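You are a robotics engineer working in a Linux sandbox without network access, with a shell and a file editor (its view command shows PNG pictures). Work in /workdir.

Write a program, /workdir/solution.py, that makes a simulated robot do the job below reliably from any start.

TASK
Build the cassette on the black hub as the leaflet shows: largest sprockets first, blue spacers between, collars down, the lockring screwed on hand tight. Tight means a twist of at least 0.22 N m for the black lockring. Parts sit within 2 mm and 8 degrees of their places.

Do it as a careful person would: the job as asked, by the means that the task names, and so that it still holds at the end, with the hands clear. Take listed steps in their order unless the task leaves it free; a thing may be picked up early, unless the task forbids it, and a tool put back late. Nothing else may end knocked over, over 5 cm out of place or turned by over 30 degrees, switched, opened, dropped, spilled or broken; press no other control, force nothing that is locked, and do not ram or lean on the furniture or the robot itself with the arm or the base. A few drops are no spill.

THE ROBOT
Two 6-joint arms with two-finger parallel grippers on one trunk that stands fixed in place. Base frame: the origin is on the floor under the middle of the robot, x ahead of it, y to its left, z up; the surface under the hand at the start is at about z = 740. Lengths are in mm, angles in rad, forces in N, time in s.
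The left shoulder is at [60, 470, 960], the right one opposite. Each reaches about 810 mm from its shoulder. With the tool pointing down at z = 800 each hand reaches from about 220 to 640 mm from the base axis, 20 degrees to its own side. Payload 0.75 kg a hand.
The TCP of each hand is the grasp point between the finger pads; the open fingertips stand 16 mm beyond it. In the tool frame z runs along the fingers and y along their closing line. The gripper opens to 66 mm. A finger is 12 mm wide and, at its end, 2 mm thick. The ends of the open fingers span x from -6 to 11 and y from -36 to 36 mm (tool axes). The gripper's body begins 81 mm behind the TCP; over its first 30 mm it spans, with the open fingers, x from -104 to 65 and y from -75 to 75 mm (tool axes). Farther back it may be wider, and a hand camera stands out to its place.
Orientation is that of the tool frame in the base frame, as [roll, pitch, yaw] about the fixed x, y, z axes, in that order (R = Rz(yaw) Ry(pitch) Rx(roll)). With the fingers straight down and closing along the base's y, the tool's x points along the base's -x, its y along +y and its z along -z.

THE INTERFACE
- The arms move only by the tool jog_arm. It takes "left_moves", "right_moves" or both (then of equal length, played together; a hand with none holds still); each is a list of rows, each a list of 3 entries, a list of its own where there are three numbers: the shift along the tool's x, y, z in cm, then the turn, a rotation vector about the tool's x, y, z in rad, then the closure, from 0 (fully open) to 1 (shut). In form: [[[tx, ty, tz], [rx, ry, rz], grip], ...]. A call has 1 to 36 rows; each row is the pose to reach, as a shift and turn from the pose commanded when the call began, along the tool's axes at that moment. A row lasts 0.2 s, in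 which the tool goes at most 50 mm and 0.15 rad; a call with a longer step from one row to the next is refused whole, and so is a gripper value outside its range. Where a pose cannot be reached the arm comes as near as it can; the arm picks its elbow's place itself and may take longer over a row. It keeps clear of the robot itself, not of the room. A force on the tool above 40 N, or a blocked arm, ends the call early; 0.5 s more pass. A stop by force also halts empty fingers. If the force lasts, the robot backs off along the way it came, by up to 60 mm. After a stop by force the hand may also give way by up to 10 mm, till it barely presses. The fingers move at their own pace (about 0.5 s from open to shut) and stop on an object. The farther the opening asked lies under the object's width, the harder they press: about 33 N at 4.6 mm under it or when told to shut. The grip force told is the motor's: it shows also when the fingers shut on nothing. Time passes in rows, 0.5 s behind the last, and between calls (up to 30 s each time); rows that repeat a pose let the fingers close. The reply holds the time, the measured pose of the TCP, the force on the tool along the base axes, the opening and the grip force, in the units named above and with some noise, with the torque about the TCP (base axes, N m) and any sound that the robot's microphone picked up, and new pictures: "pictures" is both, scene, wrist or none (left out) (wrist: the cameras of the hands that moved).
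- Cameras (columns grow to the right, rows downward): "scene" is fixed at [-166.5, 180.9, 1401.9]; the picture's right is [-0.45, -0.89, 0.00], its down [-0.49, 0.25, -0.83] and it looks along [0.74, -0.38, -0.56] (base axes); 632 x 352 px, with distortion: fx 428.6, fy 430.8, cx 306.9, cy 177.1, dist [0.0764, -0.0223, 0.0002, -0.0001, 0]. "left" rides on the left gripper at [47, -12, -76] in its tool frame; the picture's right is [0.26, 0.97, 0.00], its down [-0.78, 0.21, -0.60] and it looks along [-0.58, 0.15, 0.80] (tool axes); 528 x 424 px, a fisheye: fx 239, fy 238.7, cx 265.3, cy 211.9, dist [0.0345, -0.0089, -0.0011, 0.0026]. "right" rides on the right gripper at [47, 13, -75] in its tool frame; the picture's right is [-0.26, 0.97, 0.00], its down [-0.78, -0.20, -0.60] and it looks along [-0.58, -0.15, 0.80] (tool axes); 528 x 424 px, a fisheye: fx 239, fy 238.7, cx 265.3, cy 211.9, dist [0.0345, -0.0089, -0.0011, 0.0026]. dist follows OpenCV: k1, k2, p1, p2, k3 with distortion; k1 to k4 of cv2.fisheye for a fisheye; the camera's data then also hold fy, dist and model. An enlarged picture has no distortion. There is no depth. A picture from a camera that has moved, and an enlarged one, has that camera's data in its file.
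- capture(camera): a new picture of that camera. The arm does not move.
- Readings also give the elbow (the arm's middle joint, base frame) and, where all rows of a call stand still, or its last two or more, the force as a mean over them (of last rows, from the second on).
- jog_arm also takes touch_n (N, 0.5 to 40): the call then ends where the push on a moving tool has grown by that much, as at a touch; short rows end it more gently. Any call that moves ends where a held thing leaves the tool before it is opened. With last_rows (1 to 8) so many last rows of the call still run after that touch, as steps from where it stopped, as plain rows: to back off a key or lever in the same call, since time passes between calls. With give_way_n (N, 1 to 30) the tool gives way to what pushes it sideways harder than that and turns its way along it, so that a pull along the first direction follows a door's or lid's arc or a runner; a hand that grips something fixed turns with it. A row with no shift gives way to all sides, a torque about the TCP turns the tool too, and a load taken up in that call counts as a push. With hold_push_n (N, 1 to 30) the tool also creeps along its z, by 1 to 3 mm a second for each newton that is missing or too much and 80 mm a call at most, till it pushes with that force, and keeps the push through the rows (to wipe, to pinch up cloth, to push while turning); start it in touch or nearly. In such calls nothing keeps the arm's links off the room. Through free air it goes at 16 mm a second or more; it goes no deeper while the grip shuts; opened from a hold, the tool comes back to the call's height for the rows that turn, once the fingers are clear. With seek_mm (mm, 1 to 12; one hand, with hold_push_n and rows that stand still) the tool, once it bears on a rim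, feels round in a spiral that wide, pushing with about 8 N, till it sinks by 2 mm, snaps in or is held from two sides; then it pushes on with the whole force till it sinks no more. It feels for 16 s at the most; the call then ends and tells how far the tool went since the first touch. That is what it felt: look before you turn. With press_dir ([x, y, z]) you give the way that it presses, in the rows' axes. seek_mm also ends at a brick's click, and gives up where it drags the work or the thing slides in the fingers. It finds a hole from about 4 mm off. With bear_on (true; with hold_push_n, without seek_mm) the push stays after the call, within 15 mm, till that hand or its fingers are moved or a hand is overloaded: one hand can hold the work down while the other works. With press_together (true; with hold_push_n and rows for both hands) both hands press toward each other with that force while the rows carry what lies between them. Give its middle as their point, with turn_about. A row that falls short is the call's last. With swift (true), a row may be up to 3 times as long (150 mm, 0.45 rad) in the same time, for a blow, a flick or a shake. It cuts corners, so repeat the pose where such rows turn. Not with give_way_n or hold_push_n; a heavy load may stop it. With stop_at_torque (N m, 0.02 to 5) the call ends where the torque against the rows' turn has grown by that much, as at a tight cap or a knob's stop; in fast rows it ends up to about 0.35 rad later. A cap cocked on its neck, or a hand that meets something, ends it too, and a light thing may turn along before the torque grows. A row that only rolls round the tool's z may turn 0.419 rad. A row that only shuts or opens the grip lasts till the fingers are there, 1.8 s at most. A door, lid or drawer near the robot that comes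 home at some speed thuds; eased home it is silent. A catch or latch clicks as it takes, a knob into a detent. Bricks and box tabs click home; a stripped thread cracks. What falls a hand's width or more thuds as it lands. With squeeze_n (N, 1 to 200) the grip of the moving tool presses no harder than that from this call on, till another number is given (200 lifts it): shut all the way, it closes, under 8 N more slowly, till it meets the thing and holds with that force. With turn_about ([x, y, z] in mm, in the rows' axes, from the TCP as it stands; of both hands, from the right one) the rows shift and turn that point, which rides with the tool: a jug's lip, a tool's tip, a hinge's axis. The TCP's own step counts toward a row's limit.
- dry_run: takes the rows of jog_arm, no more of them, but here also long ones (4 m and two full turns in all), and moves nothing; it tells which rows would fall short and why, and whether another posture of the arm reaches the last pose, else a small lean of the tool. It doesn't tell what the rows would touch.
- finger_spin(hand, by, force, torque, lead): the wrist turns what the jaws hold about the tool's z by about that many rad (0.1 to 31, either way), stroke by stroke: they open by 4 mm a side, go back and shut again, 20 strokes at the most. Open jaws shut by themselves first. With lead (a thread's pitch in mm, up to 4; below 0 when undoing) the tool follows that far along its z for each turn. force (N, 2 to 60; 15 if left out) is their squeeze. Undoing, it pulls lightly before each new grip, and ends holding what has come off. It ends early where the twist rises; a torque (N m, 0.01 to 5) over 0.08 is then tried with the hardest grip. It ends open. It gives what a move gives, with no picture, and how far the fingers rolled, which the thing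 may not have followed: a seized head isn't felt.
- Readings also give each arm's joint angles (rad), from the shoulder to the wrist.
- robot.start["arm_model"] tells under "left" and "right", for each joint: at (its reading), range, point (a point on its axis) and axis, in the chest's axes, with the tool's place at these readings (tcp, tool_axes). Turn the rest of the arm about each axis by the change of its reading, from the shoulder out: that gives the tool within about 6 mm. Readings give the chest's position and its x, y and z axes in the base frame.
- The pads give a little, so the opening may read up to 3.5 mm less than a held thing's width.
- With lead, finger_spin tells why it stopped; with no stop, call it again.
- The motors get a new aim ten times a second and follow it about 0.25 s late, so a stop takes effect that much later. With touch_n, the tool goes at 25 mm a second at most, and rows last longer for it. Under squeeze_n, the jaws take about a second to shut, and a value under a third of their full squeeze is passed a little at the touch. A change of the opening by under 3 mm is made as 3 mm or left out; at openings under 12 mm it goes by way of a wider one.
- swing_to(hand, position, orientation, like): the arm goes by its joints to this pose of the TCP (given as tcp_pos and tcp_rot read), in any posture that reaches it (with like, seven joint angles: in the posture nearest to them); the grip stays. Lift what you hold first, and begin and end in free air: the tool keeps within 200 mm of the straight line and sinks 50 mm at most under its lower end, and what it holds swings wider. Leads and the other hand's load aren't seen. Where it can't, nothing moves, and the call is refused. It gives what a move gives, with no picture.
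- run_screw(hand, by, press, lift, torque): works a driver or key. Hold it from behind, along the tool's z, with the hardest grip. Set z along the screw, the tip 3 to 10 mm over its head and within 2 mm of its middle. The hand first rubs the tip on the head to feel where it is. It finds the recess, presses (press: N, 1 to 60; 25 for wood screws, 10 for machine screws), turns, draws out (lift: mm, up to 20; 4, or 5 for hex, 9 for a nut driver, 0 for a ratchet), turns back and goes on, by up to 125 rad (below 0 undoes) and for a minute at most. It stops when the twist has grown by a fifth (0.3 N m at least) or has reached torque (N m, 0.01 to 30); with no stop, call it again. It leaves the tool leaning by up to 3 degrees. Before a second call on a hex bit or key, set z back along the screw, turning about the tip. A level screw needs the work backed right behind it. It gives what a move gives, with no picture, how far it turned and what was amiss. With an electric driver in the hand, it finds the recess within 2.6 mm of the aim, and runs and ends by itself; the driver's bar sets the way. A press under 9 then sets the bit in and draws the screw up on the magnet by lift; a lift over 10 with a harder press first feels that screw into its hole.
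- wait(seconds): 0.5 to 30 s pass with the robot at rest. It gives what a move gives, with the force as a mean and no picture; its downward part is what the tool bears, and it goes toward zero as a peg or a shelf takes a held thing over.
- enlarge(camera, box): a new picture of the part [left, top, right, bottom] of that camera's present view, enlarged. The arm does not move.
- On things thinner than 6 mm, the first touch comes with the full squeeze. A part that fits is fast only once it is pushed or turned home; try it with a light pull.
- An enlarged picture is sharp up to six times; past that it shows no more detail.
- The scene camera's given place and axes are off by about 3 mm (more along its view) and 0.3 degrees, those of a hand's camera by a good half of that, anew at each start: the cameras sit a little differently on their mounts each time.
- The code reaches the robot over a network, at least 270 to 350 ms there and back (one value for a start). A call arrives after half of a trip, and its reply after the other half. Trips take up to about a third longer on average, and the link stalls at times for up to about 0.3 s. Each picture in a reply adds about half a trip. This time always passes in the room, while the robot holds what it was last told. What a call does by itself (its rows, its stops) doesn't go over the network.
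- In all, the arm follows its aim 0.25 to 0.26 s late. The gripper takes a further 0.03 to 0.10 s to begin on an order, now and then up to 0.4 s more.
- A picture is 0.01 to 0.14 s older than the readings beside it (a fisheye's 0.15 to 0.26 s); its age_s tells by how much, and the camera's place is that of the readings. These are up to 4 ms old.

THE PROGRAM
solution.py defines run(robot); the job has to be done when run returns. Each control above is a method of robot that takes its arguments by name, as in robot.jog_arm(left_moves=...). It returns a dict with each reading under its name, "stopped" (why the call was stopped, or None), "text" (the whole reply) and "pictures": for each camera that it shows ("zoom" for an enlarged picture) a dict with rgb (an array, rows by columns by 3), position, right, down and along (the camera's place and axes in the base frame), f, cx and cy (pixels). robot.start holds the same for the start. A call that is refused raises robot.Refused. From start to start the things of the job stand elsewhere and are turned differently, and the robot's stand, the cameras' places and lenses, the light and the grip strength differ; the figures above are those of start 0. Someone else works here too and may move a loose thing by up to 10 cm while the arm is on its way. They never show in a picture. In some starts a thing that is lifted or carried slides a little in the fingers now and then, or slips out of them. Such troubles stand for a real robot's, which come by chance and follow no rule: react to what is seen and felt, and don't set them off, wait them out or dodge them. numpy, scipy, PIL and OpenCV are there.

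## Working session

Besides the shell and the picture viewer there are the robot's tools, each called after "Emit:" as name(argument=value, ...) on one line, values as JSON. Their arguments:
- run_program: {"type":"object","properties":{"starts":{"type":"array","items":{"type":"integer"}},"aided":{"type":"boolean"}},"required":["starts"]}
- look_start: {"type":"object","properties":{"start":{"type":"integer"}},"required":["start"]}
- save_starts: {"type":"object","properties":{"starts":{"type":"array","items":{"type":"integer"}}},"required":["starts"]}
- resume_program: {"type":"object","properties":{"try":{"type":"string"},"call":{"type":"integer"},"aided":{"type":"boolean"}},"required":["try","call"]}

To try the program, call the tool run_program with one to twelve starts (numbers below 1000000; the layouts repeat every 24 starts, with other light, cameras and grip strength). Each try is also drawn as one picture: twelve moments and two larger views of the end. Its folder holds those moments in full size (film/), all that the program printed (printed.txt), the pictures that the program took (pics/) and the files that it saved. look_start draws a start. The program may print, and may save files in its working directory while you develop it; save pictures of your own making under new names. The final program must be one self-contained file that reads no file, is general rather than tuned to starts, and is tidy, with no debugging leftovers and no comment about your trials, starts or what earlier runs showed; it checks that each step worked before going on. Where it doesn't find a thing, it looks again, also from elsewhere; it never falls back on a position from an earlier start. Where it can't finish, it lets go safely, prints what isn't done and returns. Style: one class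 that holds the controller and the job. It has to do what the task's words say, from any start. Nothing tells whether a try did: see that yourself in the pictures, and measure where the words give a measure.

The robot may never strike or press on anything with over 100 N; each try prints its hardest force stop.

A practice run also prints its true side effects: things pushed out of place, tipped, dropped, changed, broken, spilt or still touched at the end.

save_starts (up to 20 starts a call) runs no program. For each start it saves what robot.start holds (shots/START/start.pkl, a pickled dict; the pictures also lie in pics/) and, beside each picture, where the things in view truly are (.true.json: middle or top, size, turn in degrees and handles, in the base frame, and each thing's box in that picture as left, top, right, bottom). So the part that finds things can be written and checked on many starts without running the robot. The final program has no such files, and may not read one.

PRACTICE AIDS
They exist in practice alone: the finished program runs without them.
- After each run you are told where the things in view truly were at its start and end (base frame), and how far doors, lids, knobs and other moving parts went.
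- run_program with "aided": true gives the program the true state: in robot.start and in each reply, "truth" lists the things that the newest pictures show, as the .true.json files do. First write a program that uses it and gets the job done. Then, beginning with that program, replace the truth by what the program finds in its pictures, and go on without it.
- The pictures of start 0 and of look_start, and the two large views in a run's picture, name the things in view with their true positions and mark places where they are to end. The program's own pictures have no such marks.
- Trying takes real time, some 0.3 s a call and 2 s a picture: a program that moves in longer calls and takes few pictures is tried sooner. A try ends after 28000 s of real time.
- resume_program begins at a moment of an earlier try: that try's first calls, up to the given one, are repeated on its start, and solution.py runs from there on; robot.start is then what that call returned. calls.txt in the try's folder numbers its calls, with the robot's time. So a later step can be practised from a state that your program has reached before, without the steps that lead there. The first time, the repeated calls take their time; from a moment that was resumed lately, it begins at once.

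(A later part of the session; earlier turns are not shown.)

Emit:
run_program(starts=[100,101,102,103,104,105,106,107,108,109,110,111])

```text
start 100: the program ran to its end; ended at 1017 s after 478 calls; force stops 0; side effects: none; picture: runs/046_start100/film.png
truly, at the start (base frame, mm): sprocket cluster middle [386.0, -45.0, 812.0], turned 54.0 degrees; blue spacer middle [422.0, -191.0, 763.0], turned -111.0 degrees; twenty-one-tooth sprocket middle [432.0, 22.0, 794.0], turned -36.0 degrees; blue spacer middle [361.0, -350.0, 763.0], turned -111.0 degrees; nineteen-tooth sprocket middle [362.0, -75.0, 790.0], turned -36.0 degrees; blue spacer middle [470.0, -301.0, 763.0], turned -111.0 degrees; seventeen-tooth sprocket middle [456.0, 54.0, 786.0], turned -36.0 degrees; fifteen-tooth sprocket middle [411.0, -11.0, 782.0], turned -126.0 degrees; thirteen-tooth sprocket middle [500.0, -221.0, 764.0], turned -111.0 degrees; eleven-tooth sprocket middle [392.0, -270.0, 764.0], turned -111.0 degrees; black lockring middle [439.0, -380.0, 757.0], turned -111.0 degrees; sprocket holder middle [411.0, -11.0, 759.0], turned -126.0 degrees; peg board middle [431.0, -285.0, 752.0], turned -111.0 degrees
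truly, at the end (base frame, mm): sprocket cluster middle [510.0, -106.0, 868.0], turned -50.0 degrees; blue spacer middle [510.0, -105.0, 875.0], turned -160.0 degrees; twenty-one-tooth sprocket middle [510.0, -105.0, 877.0], turned -90.0 degrees; blue spacer middle [510.0, -105.0, 883.0], turned 19.0 degrees; nineteen-tooth sprocket middle [510.0, -106.0, 881.0], turned -90.0 degrees; blue spacer middle [510.0, -105.0, 879.0], turned -160.0 degrees; seventeen-tooth sprocket middle [510.0, -105.0, 885.0], turned -90.0 degrees; fifteen-tooth sprocket middle [510.0, -105.0, 888.0], turned -90.0 degrees; thirteen-tooth sprocket middle [510.0, -106.0, 893.0], turned -130.0 degrees; eleven-tooth sprocket middle [510.0, -105.0, 897.0], turned -10.0 degrees; black lockring middle [510.0, -105.0, 899.0], turned -139.0 degrees; peg board middle [430.0, -286.0, 752.0], turned -111.0 degrees; new ratchet ring middle [470.0, 550.0, 744.0], turned -90.0 degrees; black freehub body middle [500.0, 615.0, 760.0], turned -90.0 degrees
The cassette is built and its lockring is tight.

start 101: the program ran to its end; ended at 1054 s after 491 calls; force stops 0; side effects: none; picture: runs/046_start101/film.png
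truly, at the start (base frame, mm): sprocket cluster middle [403.0, 32.0, 812.0], turned 59.0 degrees; blue spacer middle [545.0, -228.0, 763.0], turned -70.0 degrees; twenty-one-tooth sprocket middle [443.0, 103.0, 794.0], turned -31.0 degrees; blue spacer middle [602.0, -388.0, 763.0], turned -70.0 degrees; nineteen-tooth sprocket middle [382.0, 0.0, 790.0], turned -31.0 degrees; blue spacer middle [652.0, -280.0, 763.0], turned -70.0 degrees; seventeen-tooth sprocket middle [465.0, 137.0, 786.0], turned -31.0 degrees; fifteen-tooth sprocket middle [425.0, 68.0, 782.0], turned -121.0 degrees; thirteen-tooth sprocket middle [624.0, -200.0, 764.0], turned -70.0 degrees; eleven-tooth sprocket middle [573.0, -308.0, 764.0], turned -70.0 degrees; black lockring middle [681.0, -360.0, 757.0], turned -70.0 degrees; sprocket holder middle [424.0, 67.0, 759.0], turned -121.0 degrees
truly, at the end (base frame, mm): sprocket cluster middle [510.0, -105.0, 868.0], turned -90.0 degrees; blue spacer middle [510.0, -105.0, 875.0], turned -100.0 degrees; twenty-one-tooth sprocket middle [510.0, -105.0, 877.0], turned -90.0 degrees; blue spacer middle [510.0, -105.0, 883.0], turned -1.0 degrees; nineteen-tooth sprocket middle [510.0, -105.0, 881.0], turned -90.0 degrees; blue spacer middle [510.0, -105.0, 879.0], turned -50.0 degrees; seventeen-tooth sprocket middle [510.0, -105.0, 885.0], turned -50.0 degrees; fifteen-tooth sprocket middle [510.0, -105.0, 888.0], turned -50.0 degrees; thirteen-tooth sprocket middle [510.0, -106.0, 893.0], turned -50.0 degrees; eleven-tooth sprocket middle [510.0, -105.0, 897.0], turned -50.0 degrees; black lockring middle [510.0, -105.0, 899.0], turned -161.0 degrees
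The cassette is built and its lockring is tight.

start 102: the program ran to its end; ended at 1202 s after 610 calls; force stops 0; side effects: none; picture: runs/046_start102/film.png
truly, at the start (base frame, mm): sprocket cluster middle [396.0, -36.0, 812.0], turned 71.0 degrees; blue spacer middle [476.0, -223.0, 763.0], turned -74.0 degrees; twenty-one-tooth sprocket middle [421.0, 41.0, 794.0], turned -19.0 degrees; blue spacer middle [523.0, -386.0, 763.0], turned -74.0 degrees; nineteen-tooth sprocket middle [382.0, -72.0, 790.0], turned -19.0 degrees; blue spacer middle [580.0, -282.0, 763.0], turned -74.0 degrees; seventeen-tooth sprocket middle [435.0, 79.0, 786.0], turned -19.0 degrees; fifteen-tooth sprocket middle [410.0, 3.0, 782.0], turned -109.0 degrees; thirteen-tooth sprocket middle [557.0, -200.0, 764.0], turned -74.0 degrees; eleven-tooth sprocket middle [499.0, -305.0, 764.0], turned -74.0 degrees; black lockring middle [603.0, -364.0, 757.0], turned -74.0 degrees; sprocket holder middle [410.0, 3.0, 759.0], turned -109.0 degrees; peg board middle [540.0, -293.0, 752.0], turned -74.0 degrees
truly, at the end (base frame, mm): sprocket cluster middle [510.0, -105.0, 868.0], turned -90.0 degrees; blue spacer middle [510.0, -105.0, 875.0], turned -139.0 degrees; twenty-one-tooth sprocket middle [510.0, -105.0, 877.0], turned -90.0 degrees; blue spacer middle [510.0, -105.0, 883.0], turned -50.0 degrees; nineteen-tooth sprocket middle [510.0, -105.0, 881.0], turned -90.0 degrees; blue spacer middle [510.0, -105.0, 879.0], turned -90.0 degrees; seventeen-tooth sprocket middle [510.0, -105.0, 885.0], turned -50.0 degrees; fifteen-tooth sprocket middle [510.0, -105.0, 889.0], turned -90.0 degrees; thirteen-tooth sprocket middle [510.0, -105.0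, 893.0], turned -130.0 degrees; eleven-tooth sprocket middle [510.0, -105.0, 897.0], turned -10.0 degrees; black lockring middle [510.0, -105.0, 899.0], turned -171.0 degrees; peg board middle [540.0, -293.0, 752.0], turned -74.0 degrees
Trouble: the third spacer left the fingers
The cassette is built and its lockring is tight.

start 103: the program ran to its end; ended at 1011 s after 471 calls; force stops 0; side effects: none; picture: runs/046_start103/film.png
truly, at the start (base frame, mm): sprocket cluster middle [495.0, 50.0, 812.0], turned 78.0 degrees; blue spacer middle [465.0, -273.0, 763.0], turned -86.0 degrees; twenty-one-tooth sprocket middle [511.0, 130.0, 794.0], turned -12.0 degrees; blue spacer middle [476.0, -443.0, 763.0], turned -86.0 degrees; nineteen-tooth sprocket middle [485.0, 13.0, 790.0], turned -12.0 degrees; blue spacer middle [554.0, -352.0, 763.0], turned -86.0 degrees; seventeen-tooth sprocket middle [520.0, 169.0, 786.0], turned -12.0 degrees; fifteen-tooth sprocket middle [504.0, 91.0, 782.0], turned -102.0 degrees; thirteen-tooth sprocket middle [549.0, -268.0, 764.0], turned -86.0 degrees; eleven-tooth sprocket middle [470.0, -358.0, 764.0], turned -86.0 degrees; black lockring middle [560.0, -437.0, 757.0], turned -86.0 degrees; sprocket holder middle [504.0, 90.0, 759.0], turned -102.0 degrees; yellow scrap tray middle [620.0, 290.0, 755.0], turned -90.0 degrees
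truly, at the end (base frame, mm): sprocket cluster middle [510.0, -106.0, 868.0], turned -90.0 degrees; blue spacer middle [511.0, -105.0, 875.0], turned -130.0 degrees; twenty-one-tooth sprocket middle [510.0, -105.0, 877.0], turned -50.0 degrees; blue spacer middle [510.0, -105.0, 883.0], turned 30.0 degrees; nineteen-tooth sprocket middle [510.0, -105.0, 881.0], turned -91.0 degrees; blue spacer middle [510.0, -105.0, 879.0], turned -100.0 degrees; seventeen-tooth sprocket middle [510.0, -105.0, 886.0], turned -51.0 degrees; fifteen-tooth sprocket middle [510.0, -105.0, 889.0], turned -90.0 degrees; thirteen-tooth sprocket middle [510.0, -105.0, 893.0], turned -90.0 degrees; eleven-tooth sprocket middle [510.0, -105.0, 897.0], turned -130.0 degrees; black lockring middle [510.0, -105.0, 899.0], turned -59.0 degrees; peg board middle [512.0, -355.0, 752.0], turned -86.0 degrees
The cassette is built and its lockring is tight.

start 104: the program ran to its end; ended at 1010 s after 476 calls; force stops 0; side effects: none; picture: runs/046_start104/film.png
truly, at the start (base frame, mm): sprocket cluster middle [486.0, 50.0, 812.0], turned 96.0 degrees; blue spacer middle [455.0, -238.0, 763.0], turned -92.0 degrees; twenty-one-tooth sprocket middle [475.0, 130.0, 794.0], turned 6.0 degrees; blue spacer middle [449.0, -408.0, 763.0], turned -92.0 degrees; nineteen-tooth sprocket middle [488.0, 11.0, 790.0], turned 6.0 degrees; blue spacer middle [536.0, -326.0, 763.0], turned -92.0 degrees; seventeen-tooth sprocket middle [472.0, 170.0, 786.0], turned 6.0 degrees; fifteen-tooth sprocket middle [481.0, 91.0, 782.0], turned -84.0 degrees; thirteen-tooth sprocket middle [539.0, -241.0, 764.0], turned -92.0 degrees; eleven-tooth sprocket middle [452.0, -323.0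, 764.0], turned -92.0 degrees; black lockring middle [533.0, -411.0, 757.0], turned -92.0 degrees; sprocket holder middle [481.0, 91.0, 759.0], turned -84.0 degrees; peg board middle [494.0, -324.0, 752.0], turned -92.0 degrees
truly, at the end (base frame, mm): sprocket cluster middle [510.0, -105.0, 868.0], turned -90.0 degrees; blue spacer middle [510.0, -105.0, 875.0], turned -150.0 degrees; twenty-one-tooth sprocket middle [510.0, -105.0, 877.0], turned -90.0 degrees; blue spacer middle [510.0, -105.0, 883.0], turned 40.0 degrees; nineteen-tooth sprocket middle [510.0, -105.0, 881.0], turned -90.0 degrees; blue spacer middle [510.0, -105.0, 879.0], turned -111.0 degrees; seventeen-tooth sprocket middle [510.0, -105.0, 885.0], turned -91.0 degrees; fifteen-tooth sprocket middle [510.0, -105.0, 888.0], turned -91.0 degrees; thirteen-tooth sprocket middle [510.0, -105.0, 893.0], turned -90.0 degrees; eleven-tooth sprocket middle [510.0, -105.0, 897.0], turned -170.0 degrees; black lockring middle [510.0, -105.0, 899.0], turned -132.0 degrees; peg board middle [494.0, -324.0, 752.0], turned -92.0 degrees
The cassette is built and its lockring is tight.

start 105: the program ran to its end; ended at 1136 s after 540 calls; force stops 0; side effects: none; picture: runs/046_start105/film.png
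truly, at the start (base frame, mm): sprocket cluster middle [476.0, 48.0, 812.0], turned 111.0 degrees; blue spacer middle [331.0, -116.0, 763.0], turned -76.0 degrees; twenty-one-tooth sprocket middle [445.0, 123.0, 794.0], turned 21.0 degrees; blue spacer middle [372.0, -281.0, 763.0], turned -76.0 degrees; nineteen-tooth sprocket middle [488.0, 11.0, 790.0], turned 21.0 degrees; blue spacer middle [433.0, -178.0, 763.0], turned -76.0 degrees; seventeen-tooth sprocket middle [431.0, 161.0, 786.0], turned 21.0 degrees; fifteen-tooth sprocket middle [461.0, 87.0, 782.0], turned -69.0 degrees; thirteen-tooth sprocket middle [412.0, -96.0, 764.0], turned -76.0 degrees; eleven-tooth sprocket middle [351.0, -198.0, 764.0], turned -76.0 degrees; black lockring middle [453.0, -261.0, 757.0], turned -76.0 degrees; peg board middle [392.0, -188.0, 752.0], turned -76.0 degrees; sprocket holder middle [461.0, 87.0, 759.0], turned -69.0 degrees; yellow scrap tray middle [620.0, 290.0, 755.0], turned -90.0 degrees
truly, at the end (base frame, mm): sprocket cluster middle [510.0, -105.0, 868.0], turned -90.0 degrees; blue spacer middle [510.0, -105.0, 875.0], turned -150.0 degrees; twenty-one-tooth sprocket middle [510.0, -105.0, 877.0], turned -10.0 degrees; nineteen-tooth sprocket middle [510.0, -105.0, 881.0], turned -90.0 degrees; blue spacer middle [510.0, -105.0, 879.0], turned -167.0 degrees; seventeen-tooth sprocket middle [510.0, -105.0, 886.0], turned -50.0 degrees; fifteen-tooth sprocket middle [510.0, -105.0, 889.0], turned -50.0 degrees; thirteen-tooth sprocket middle [510.0, -105.0, 893.0], turned -90.0 degrees; eleven-tooth sprocket middle [510.0, -105.0, 897.0], turned -169.0 degrees; black lockring middle [510.0, -105.0, 899.0], turned -26.0 degrees; peg board middle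 [392.0, -188.0, 752.0], turned -76.0 degrees
Trouble: the 21-tooth sprocket left the fingers
Trouble: the second spacer left the fingers
The cassette is built and its lockring is tight.

start 106: the program ran to its end; ended at 1111 s after 526 calls; force stops 0; side effects: none; picture: runs/046_start106/film.png
truly, at the start (base frame, mm): sprocket cluster middle [509.0, 31.0, 812.0], turned 124.0 degrees; blue spacer middle [348.0, -185.0, 763.0], turned -80.0 degrees; twenty-one-tooth sprocket middle [483.0, 108.0, 794.0], turned 17.0 degrees; blue spacer middle [376.0, -353.0, 763.0], turned -80.0 degrees; nineteen-tooth sprocket middle [518.0, -7.0, 790.0], turned 17.0 degrees; blue spacer middle [445.0, -255.0, 763.0], turned -80.0 degrees; seventeen-tooth sprocket middle [472.0, 147.0, 786.0], turned 17.0 degrees; fifteen-tooth sprocket middle [495.0, 70.0, 782.0], turned 14.0 degrees; thirteen-tooth sprocket middle [430.0, -171.0, 764.0], turned -80.0 degrees; eleven-tooth sprocket middle [362.0, -269.0, 764.0], turned -80.0 degrees; black lockring middle [459.0, -339.0, 757.0], turned -80.0 degrees; peg board middle [403.0, -262.0, 752.0], turned -80.0 degrees; sprocket holder middle [496.0, 70.0, 759.0], turned -73.0 degrees
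truly, at the end (base frame, mm): sprocket cluster middle [510.0, -105.0, 868.0], turned -90.0 degrees; blue spacer middle [510.0, -105.0, 875.0], turned 0.0 degrees; twenty-one-tooth sprocket middle [510.0, -105.0, 877.0], turned -90.0 degrees; nineteen-tooth sprocket middle [510.0, -105.0, 881.0], turned -50.0 degrees; blue spacer middle [510.0, -105.0, 879.0], turned 1.0 degrees; seventeen-tooth sprocket middle [510.0, -105.0, 885.0], turned -90.0 degrees; fifteen-tooth sprocket middle [510.0, -105.0, 888.0], turned -90.0 degrees; thirteen-tooth sprocket middle [510.0, -105.0, 893.0], turned -130.0 degrees; eleven-tooth sprocket middle [510.0, -105.0, 897.0], turned 30.0 degrees; black lockring middle [510.0, -105.0, 899.0], turned -135.0 degrees; peg board middle [403.0, -262.0, 752.0], turned -80.0 degrees; new ratchet ring middle [470.0, 550.0, 744.0], turned -90.0 degrees; black freehub body middle [500.0, 615.0, 760.0], turned -90.0 degrees; ratchet spring middle [540.0, 550.0, 743.0], turned -90.0 degrees
The cassette is built and its lockring is tight.

start 107: the program ran to its end; ended at 1071 s after 499 calls; force stops 0; side effects: none; picture: runs/046_start107/film.png
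truly, at the start (base frame, mm): sprocket cluster middle [489.0, 45.0, 812.0], turned 98.0 degrees; blue spacer middle [478.0, -219.0, 763.0], turned -106.0 degrees; twenty-one-tooth sprocket middle [476.0, 125.0, 794.0], turned 8.0 degrees; blue spacer middle [430.0, -382.0, 763.0], turned -106.0 degrees; nineteen-tooth sprocket middle [492.0, 6.0, 790.0], turned 8.0 degrees; blue spacer middle [535.0, -324.0, 763.0], turned -106.0 degrees; seventeen-tooth sprocket middle [471.0, 165.0, 786.0], turned 8.0 degrees; fifteen-tooth sprocket middle [483.0, 86.0, 782.0], turned -82.0 degrees; thirteen-tooth sprocket middle [558.0, -243.0, 764.0], turned -106.0 degrees; eleven-tooth sprocket middle [454.0, -301.0, 764.0], turned -106.0 degrees; black lockring middle [511.0, -406.0, 757.0], turned -106.0 degrees; sprocket holder middle [483.0, 86.0, 759.0], turned -82.0 degrees; peg board middle [494.0, -313.0, 752.0], turned -106.0 degrees
truly, at the end (base frame, mm): sprocket cluster middle [510.0, -105.0, 868.0], turned -90.0 degrees; blue spacer middle [510.0, -105.0, 875.0], turned -110.0 degrees; twenty-one-tooth sprocket middle [510.0, -105.0, 877.0], turned -90.0 degrees; blue spacer middle [510.0, -105.0, 883.0], turned 16.0 degrees; nineteen-tooth sprocket middle [510.0, -105.0, 881.0], turned -91.0 degrees; blue spacer middle [510.0, -105.0, 879.0], turned -110.0 degrees; seventeen-tooth sprocket middle [510.0, -105.0, 886.0], turned -90.0 degrees; fifteen-tooth sprocket middle [510.0, -105.0, 889.0], turned -90.0 degrees; thirteen-tooth sprocket middle [510.0, -105.0, 893.0], turned -90.0 degrees; eleven-tooth sprocket middle [510.0, -105.0, 897.0], turned -10.0 degrees; black lockring middle [510.0, -105.0, 899.0], turned -157.0 degrees; peg board middle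 [494.0, -313.0, 752.0], turned -106.0 degrees; new ratchet ring middle [470.0, 550.0, 744.0], turned -90.0 degrees; black freehub body middle [500.0, 615.0, 760.0], turned -90.0 degrees
The cassette is built and its lockring is tight.

start 108: the program ran to its end; ended at 1128 s after 540 calls; force stops 0; side effects: none; picture: runs/046_start108/film.png
truly, at the start (base frame, mm): sprocket cluster middle [424.0, 81.0, 812.0], turned 80.0 degrees; blue spacer middle [424.0, -206.0, 763.0], turned -103.0 degrees; twenty-one-tooth sprocket middle [436.0, 162.0, 794.0], turned -10.0 degrees; blue spacer middle [385.0, -371.0, 763.0], turned -103.0 degrees; nineteen-tooth sprocket middle [415.0, 43.0, 790.0], turned -10.0 degrees; blue spacer middle [486.0, -308.0, 763.0], turned -103.0 degrees; seventeen-tooth sprocket middle [444.0, 201.0, 786.0], turned -10.0 degrees; fifteen-tooth sprocket middle [431.0, 122.0, 782.0], turned -100.0 degrees; thirteen-tooth sprocket middle [506.0, -225.0, 764.0], turned -103.0 degrees; eleven-tooth sprocket middle [405.0, -288.0, 764.0], turned -103.0 degrees; black lockring middle [467.0, -390.0, 757.0], turned -103.0 degrees; sprocket holder middle [431.0, 122.0, 759.0], turned -100.0 degrees; peg board middle [446.0, -298.0, 752.0], turned -103.0 degrees
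truly, at the end (base frame, mm): sprocket cluster middle [510.0, -105.0, 868.0], turned -50.0 degrees; blue spacer middle [510.0, -105.0, 875.0], turned -161.0 degrees; twenty-one-tooth sprocket middle [510.0, -105.0, 877.0], turned -50.0 degrees; blue spacer middle [510.0, -105.0, 883.0], turned 30.0 degrees; nineteen-tooth sprocket middle [510.0, -105.0, 881.0], turned -50.0 degrees; blue spacer middle [510.0, -105.0, 879.0], turned -140.0 degrees; seventeen-tooth sprocket middle [510.0, -105.0, 885.0], turned -50.0 degrees; fifteen-tooth sprocket middle [510.0, -105.0, 888.0], turned -51.0 degrees; thirteen-tooth sprocket middle [510.0, -105.0, 893.0], turned -90.0 degrees; eleven-tooth sprocket middle [510.0, -105.0, 897.0], turned -10.0 degrees; black lockring middle [510.0, -105.0, 899.0], turned 82.0 degrees; peg board middle [445.0, -298.0, 752.0], turned -103.0 degrees; new ratchet ring middle [470.0, 550.0, 744.0], turned -90.0 degrees; black freehub body middle [500.0, 615.0, 760.0], turned -90.0 degrees
The cassette is built and its lockring is tight.

start 109: the program ran to its end; ended at 1017 s after 465 calls; force stops 0; side effects: none; picture: runs/046_start109/film.png
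truly, at the start (base frame, mm): sprocket cluster middle [466.0, 55.0, 812.0], turned 120.0 degrees; blue spacer middle [464.0, -246.0, 763.0], turned -75.0 degrees; twenty-one-tooth sprocket middle [424.0, 124.0, 794.0], turned 30.0 degrees; blue spacer middle [509.0, -410.0, 763.0], turned -75.0 degrees; nineteen-tooth sprocket middle [484.0, 21.0, 790.0], turned 30.0 degrees; blue spacer middle [567.0, -306.0, 763.0], turned -75.0 degrees; seventeen-tooth sprocket middle [404.0, 159.0, 786.0], turned 30.0 degrees; fifteen-tooth sprocket middle [445.0, 91.0, 782.0], turned -60.0 degrees; thirteen-tooth sprocket middle [545.0, -224.0, 764.0], turned -75.0 degrees; eleven-tooth sprocket middle [486.0, -328.0, 764.0], turned -75.0 degrees; black lockring middle [590.0, -388.0, 757.0], turned -75.0 degrees; sprocket holder middle [446.0, 91.0, 759.0], turned -60.0 degrees; peg board middle [527.0, -317.0, 752.0], turned -75.0 degrees; yellow scrap tray middle [620.0, 290.0, 755.0], turned -90.0 degrees
truly, at the end (base frame, mm): sprocket cluster middle [510.0, -105.0, 868.0], turned -50.0 degrees; blue spacer middle [510.0, -105.0, 875.0], turned -120.0 degrees; twenty-one-tooth sprocket middle [510.0, -105.0, 877.0], turned -50.0 degrees; blue spacer middle [510.0, -105.0, 883.0], turned -99.0 degrees; nineteen-tooth sprocket middle [510.0, -105.0, 881.0], turned 149.0 degrees; blue spacer middle [510.0, -105.0, 879.0], turned -100.0 degrees; seventeen-tooth sprocket middle [510.0, -105.0, 886.0], turned -90.0 degrees; fifteen-tooth sprocket middle [510.0, -105.0, 889.0], turned -90.0 degrees; thirteen-tooth sprocket middle [510.0, -105.0, 893.0], turned -90.0 degrees; eleven-tooth sprocket middle [510.0, -105.0, 897.0], turned -130.0 degrees; black lockring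 middle [510.0, -105.0, 899.0], turned -51.0 degrees; peg board middle [527.0, -317.0, 752.0], turned -75.0 degrees
The cassette is built and its lockring is tight.

start 110: the program ran to its end; ended at 1054 s after 488 calls; force stops 0; side effects: none; picture: runs/046_start110/film.png
truly, at the start (base frame, mm): sprocket cluster middle [446.0, 61.0, 812.0], turned 125.0 degrees; blue spacer middle [414.0, -275.0, 763.0], turned -64.0 degrees; twenty-one-tooth sprocket middle [397.0, 126.0, 794.0], turned 35.0 degrees; blue spacer middle [489.0, -428.0, 763.0], turned -64.0 degrees; nineteen-tooth sprocket middle [467.0, 28.0, 790.0], turned 35.0 degrees; blue spacer middle [527.0, -314.0, 763.0], turned -64.0 degrees; seventeen-tooth sprocket middle [374.0, 158.0, 786.0], turned 35.0 degrees; fifteen-tooth sprocket middle [421.0, 95.0, 782.0], turned -55.0 degrees; thirteen-tooth sprocket middle [490.0, -238.0, 764.0], turned -64.0 degrees; eleven-tooth sprocket middle [452.0, -351.0, 764.0], turned -64.0 degrees; black lockring middle [564.0, -391.0, 757.0], turned -64.0 degrees; sprocket holder middle [422.0, 94.0, 759.0], turned -55.0 degrees; peg board middle [489.0, -333.0, 752.0], turned -64.0 degrees
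truly, at the end (base frame, mm): sprocket cluster middle [510.0, -105.0, 868.0], turned -50.0 degrees; blue spacer middle [510.0, -105.0, 875.0], turned 40.0 degrees; twenty-one-tooth sprocket middle [510.0, -105.0, 877.0], turned -50.0 degrees; blue spacer middle [510.0, -105.0, 883.0], turned 50.0 degrees; nineteen-tooth sprocket middle [510.0, -105.0, 881.0], turned -10.0 degrees; blue spacer middle [510.0, -105.0, 879.0], turned 0.0 degrees; seventeen-tooth sprocket middle [510.0, -105.0, 885.0], turned -50.0 degrees; fifteen-tooth sprocket middle [510.0, -105.0, 888.0], turned -50.0 degrees; thirteen-tooth sprocket middle [510.0, -105.0, 893.0], turned -90.0 degrees; eleven-tooth sprocket middle [510.0, -105.0, 897.0], turned -130.0 degrees; black lockring middle [510.0, -105.0, 899.0], turned 162.0 degrees; peg board middle [488.0, -333.0, 752.0], turned -64.0 degrees
The cassette is built and its lockring is tight.

start 111: the program ran to its end; ended at 1089 s after 507 calls; force stops 0; side effects: none; picture: runs/046_start111/film.png
truly, at the start (base frame, mm): sprocket cluster middle [510.0, 33.0, 812.0], turned 112.0 degrees; blue spacer middle [314.0, -264.0, 763.0], turned -55.0 degrees; twenty-one-tooth sprocket middle [478.0, 108.0, 794.0], turned 21.0 degrees; blue spacer middle [411.0, -403.0, 763.0], turned -55.0 degrees; nineteen-tooth sprocket middle [522.0, -4.0, 790.0], turned 21.0 degrees; blue spacer middle [431.0, -285.0, 763.0], turned -55.0 degrees; seventeen-tooth sprocket middle [464.0, 145.0, 786.0], turned 21.0 degrees; fifteen-tooth sprocket middle [494.0, 71.0, 782.0], turned 18.0 degrees; thirteen-tooth sprocket middle [382.0, -215.0, 764.0], turned -55.0 degrees; eleven-tooth sprocket middle [362.0, -333.0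, 764.0], turned -55.0 degrees; black lockring middle [480.0, -355.0, 757.0], turned -55.0 degrees; peg board middle [397.0, -309.0, 752.0], turned -55.0 degrees; sprocket holder middle [495.0, 71.0, 759.0], turned -69.0 degrees
truly, at the end (base frame, mm): sprocket cluster middle [510.0, -105.0, 868.0], turned -90.0 degrees; twenty-one-tooth sprocket middle [510.0, -105.0, 877.0], turned -50.0 degrees; blue spacer middle [510.0, -105.0, 883.0], turned -129.0 degrees; nineteen-tooth sprocket middle [510.0, -105.0, 881.0], turned -11.0 degrees; blue spacer middle [510.0, -105.0, 879.0], turned -120.0 degrees; seventeen-tooth sprocket middle [510.0, -105.0, 885.0], turned -50.0 degrees; fifteen-tooth sprocket middle [510.0, -105.0, 888.0], turned -90.0 degrees; thirteen-tooth sprocket middle [510.0, -105.0, 893.0], turned -130.0 degrees; eleven-tooth sprocket middle [510.0, -105.0, 897.0], turned 70.0 degrees; black lockring middle [510.0, -105.0, 899.0], turned 139.0 degrees; peg board middle [396.0, -309.0, 752.0], turned -55.0 degrees; new ratchet ring middle [470.0, 550.0, 744.0], turned -90.0 degrees; ratchet spring middle [540.0, 550.0, 743.0], turned -90.0 degrees
The cassette is built and its lockring is tight.
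```

```bash
cd /workdir && for s in 100 101 102 103 104 105 106 107 108 109 110 111; do echo "== $s"; grep -h "seat" runs/046_start$s/dev.txt | awk '{gsub(/[\[\]]/,""); printf "%s/%s ", $4, $8} END {print ""}'; grep -h "stroke" runs/046_start$s/dev.txt | tail -2 | cut -c1-220; grep -h "  ring" runs/046_start$s/dev.txt | tail -1; grep -h "TROUBLE\|lacks\|STOP\|slab\|heard\|## end" runs/046_start$s/dev.txt | cut -c1-200; done
```

```text
== 100
0.04/0.57 1.8/0.34 0.1/0.44 1.67/0.38 -0.05/0.45 0.97/0.4 -0.16/0.5 -0.29/0.46 -0.13/0.57 -0.06/0.64 
  stroke 11 False [0.   0.27] 0.8 18.2
  stroke 12 True [0.   0.36 0.31 0.41 0.51] 2.5 32.0
  ring [-1.24 -0.51  1.48] [0. 0. 1.] 0.74
## end call 478 t 1016.7 real 1343
== 101
0.13/0.56 2.3/0.34 0.12/0.46 1.96/0.37 -0.03/0.44 0.84/0.46 -0.15/0.51 3.95/0.21 8.25/0.18 5.21/0.48 -0.22/0.45 -0.18/0.55 -0.11/0.62 
  stroke 9 False [0.   0.02] 0.0 19.3
  stroke 10 True [ 0.   -0.07  0.07 -0.06  0.04  0.03  0.01  0.08  0.11  0.02 -0.    0.05  0.06  0.03  0.07  0.01  0.11  0.08  0.11  0.05 -0.01  0.13  0.07  0.1   0.02  0.09  0.32  0.47] -0.5 32.9
  ring [-0.12  0.64  0.79] [-0.  0.  1.] 0.57
## end call 491 t 1054.3 real 1312
== 102
0.04/0.57 1.81/0.41 0.09/0.46 2.21/0.34 -0.05/0.45 0.97/0.41 -0.11/0.51 7.21/0.19 9.52/0.18 5.12/0.44 -0.26/0.44 -0.14/0.53 -0.01/0.64 
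  stroke 10 True [ 0.   -0.05  0.07  0.03  0.03 -0.04  0.03  0.13 -0.03 -0.02  0.    0.05  0.04  0.01  0.03 -0.01  0.04  0.08  0.11  0.03  0.12  0.01  0.06  0.17  0.05  0.26  0.32  0.26  0.3 ] 1.9 32.5
  stroke 11 True [0.   0.21 0.32 0.36 0.28 0.3  0.4  0.45] 0.4 32.8
  ring [-1.39 -0.74  1.05] [0. 0. 1.] 0.71
call 243 jog_arm t 514.3 STOP stopped in row 6 (right hand): the held thing left the tool; the commanded pose is now the measured one [] [300.0, 418.1, 1079.4] [507.3, -113.8, 939.6]
call 243 heard thud
TROUBLE the third spacer left the fingers
## end call 610 t 1202.2 real 1681
== 103
0.22/0.54 2.36/0.35 0.26/0.43 2.01/0.37 0.06/0.43 1.44/0.36 -0.04/0.5 -0.16/0.44 0.04/0.48 -0.03/0.61 
  stroke 10 False [0.   0.24] -0.8 19.5
  stroke 11 True [0.   0.39 0.39 0.31 0.35 0.46] 0.9 32.6
  ring [-1.29 -0.91  1.  ] [0. 0. 1.] 0.74
## end call 471 t 1010.8 real 1297
== 104
0.21/0.54 1.98/0.35 0.23/0.44 1.68/0.4 0.05/0.41 1.4/0.38 -0.04/0.47 -0.04/0.42 0.03/0.54 -0.12/0.62 
  stroke 10 True [ 0.    0.1   0.09  0.06  0.01  0.06  0.08  0.08  0.1   0.1   0.04  0.06  0.04  0.09  0.02  0.02  0.04  0.07 -0.05  0.07  0.1   0.11  0.08  0.03 -0.03  0.17  0.17  0.05  0.34] -0.2 33.3
  stroke 11 True [0.   0.38 0.52] 1.9 32.7
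  ring [-0.83  0.09  1.21] [0. 0. 1.] 0.72
## end call 476 t 1009.9 real 1309
== 105
0.15/0.54 1.87/0.37 0.12/0.42 0.67/0.57 -0.03/0.43 1.54/0.33 -0.14/0.46 -0.2/0.42 -0.08/0.52 -0.24/0.61 
  stroke 9 False [0.   0.11] 3.6 20.4
  stroke 10 True [0.   0.2  0.29 0.28 0.15 0.32 0.43] -4.1 20.7
  ring [-0.99  0.11  1.4 ] [ 0. -0.  1.] 0.68
call 124 jog_arm t 283.2 STOP stopped in row 7 (left hand): the held thing left the tool; the commanded pose is now the measured one [] [436.0, 118.9, 866.4] [301.3, -419.4, 1079.7]
TROUBLE the 21-tooth sprocket left the fingers
call 184 jog_arm t 410.6 STOP stopped in row 9 (right hand): the held thing left the tool; the commanded pose is now the measured one [] [300.8, 419.9, 1079.6] [449.2, -154.5, 932.8]
call 184 heard thud
TROUBLE the second spacer left the fingers
## end call 540 t 1135.7 real 1420
== 106
0.14/0.54 1.94/0.36 0.12/0.45 1.56/0.38 0.08/0.39 1.73/0.35 -0.11/0.48 -0.19/0.45 0.05/0.54 -0.19/0.64 
  stroke 12 False [0.   0.19] 0.4 19.3
  stroke 13 True [0.   0.23 0.35 0.44] 2.8 31.6
  ring [-0.55 -0.19  1.19] [ 0. -0.  1.] 0.75
## end call 526 t 1111.1 real 1464
== 107
0.22/0.53 2.46/0.37 0.24/0.46 2.07/0.34 0.07/0.45 1.58/0.36 -0.04/0.5 5.81/0.27 5.59/0.19 5.12/0.69 -0.15/0.44 0.05/0.53 0.05/0.6 
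  stroke 10 False [0.   0.27] -0.8 17.4
  stroke 11 True [0.   0.38 0.4  0.47] 3.0 29.6
  ring [-0.76 -0.48  1.66] [ 0. -0.  1.] 0.67
## end call 499 t 1071.2 real 1425
== 108
0.08/0.54 2.46/0.35 0.12/0.44 2./0.32 -0.06/0.42 1.52/0.32 -0.16/0.48 -0.23/0.42 -0.02/0.56 0.02/0.63 
  stroke 10 True [ 0.    0.01  0.02  0.1  -0.    0.04  0.09  0.04  0.05 -0.03  0.02 -0.03  0.02  0.03 -0.    0.03  0.01  0.01  0.07  0.03  0.03  0.02  0.02  0.13  0.11  0.04  0.06  0.14  0.26] -0.1 25.9
  stroke 11 True [0.   0.18 0.29 0.27 0.2  0.21 0.31 0.32 0.23 0.14 0.19 0.31 0.24 0.16 0.27 0.31 0.33 0.21 0.11 0.23 0.32 0.28 0.22 0.27 0.37 0.3  0.23 0.18 0.29] 0.5 25.7
  ring [-0.74  1.17  1.16] [ 0. -0.  1.] 0.54
slab holder [-3.22 10.83 -0.04]
## end call 540 t 1127.8 real 1660
== 109
0.19/0.56 2.16/0.34 0.17/0.44 1.82/0.3 0.08/0.42 1.44/0.35 -0.04/0.49 -0.11/0.44 -0.03/0.48 -0.15/0.6 
  stroke 9 False [0.   0.23] 0.5 20.8
  stroke 10 True [0.   0.14 0.28 0.37 0.3  0.23 0.14 0.26 0.31 0.2  0.19 0.32 0.36 0.21 0.22 0.2  0.2  0.36 0.24 0.21 0.24 0.38 0.3  0.22 0.22 0.21 0.37 0.34 0.26] 1.1 21.9
  ring [0.04 0.53 1.09] [0.01 0.   1.  ] 0.62
## end call 465 t 1016.5 real 1640
== 110
0.3/0.51 2.22/0.33 0.14/0.43 2.1/0.34 0.07/0.4 1./0.44 -0.11/0.48 -0.15/0.44 -0.03/0.55 -0.23/0.6 
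  stroke 12 False [0.   0.25] 0.2 17.7
  stroke 13 True [0.   0.36 0.31 0.33 0.37 0.41 0.34 0.24 0.26 0.4  0.34 0.27 0.27 0.4  0.45] -0.2 26.3
  ring [-0.62  0.19  1.15] [-0. -0.  1.] 0.69
## end call 488 t 1054.3 real 1449
== 111
0.08/0.54 2.32/0.35 0.05/0.43 1.86/0.36 0.03/0.38 1.86/0.37 -0.12/0.48 -0.13/0.41 -0.15/0.52 -0.17/0.59 
  stroke 10 False [0.   0.31] -0.7 17.1
  stroke 11 True [0.   0.42 0.38 0.25 0.23 0.32 0.4  0.33 0.32 0.35 0.45] 1.5 26.3
  ring [-0.78  0.11  1.31] [0. 0. 1.] 0.64
  route lacks right 1.05 4 [ -5.07 120.41]
## end call 507 t 1089.2 real 1494
```

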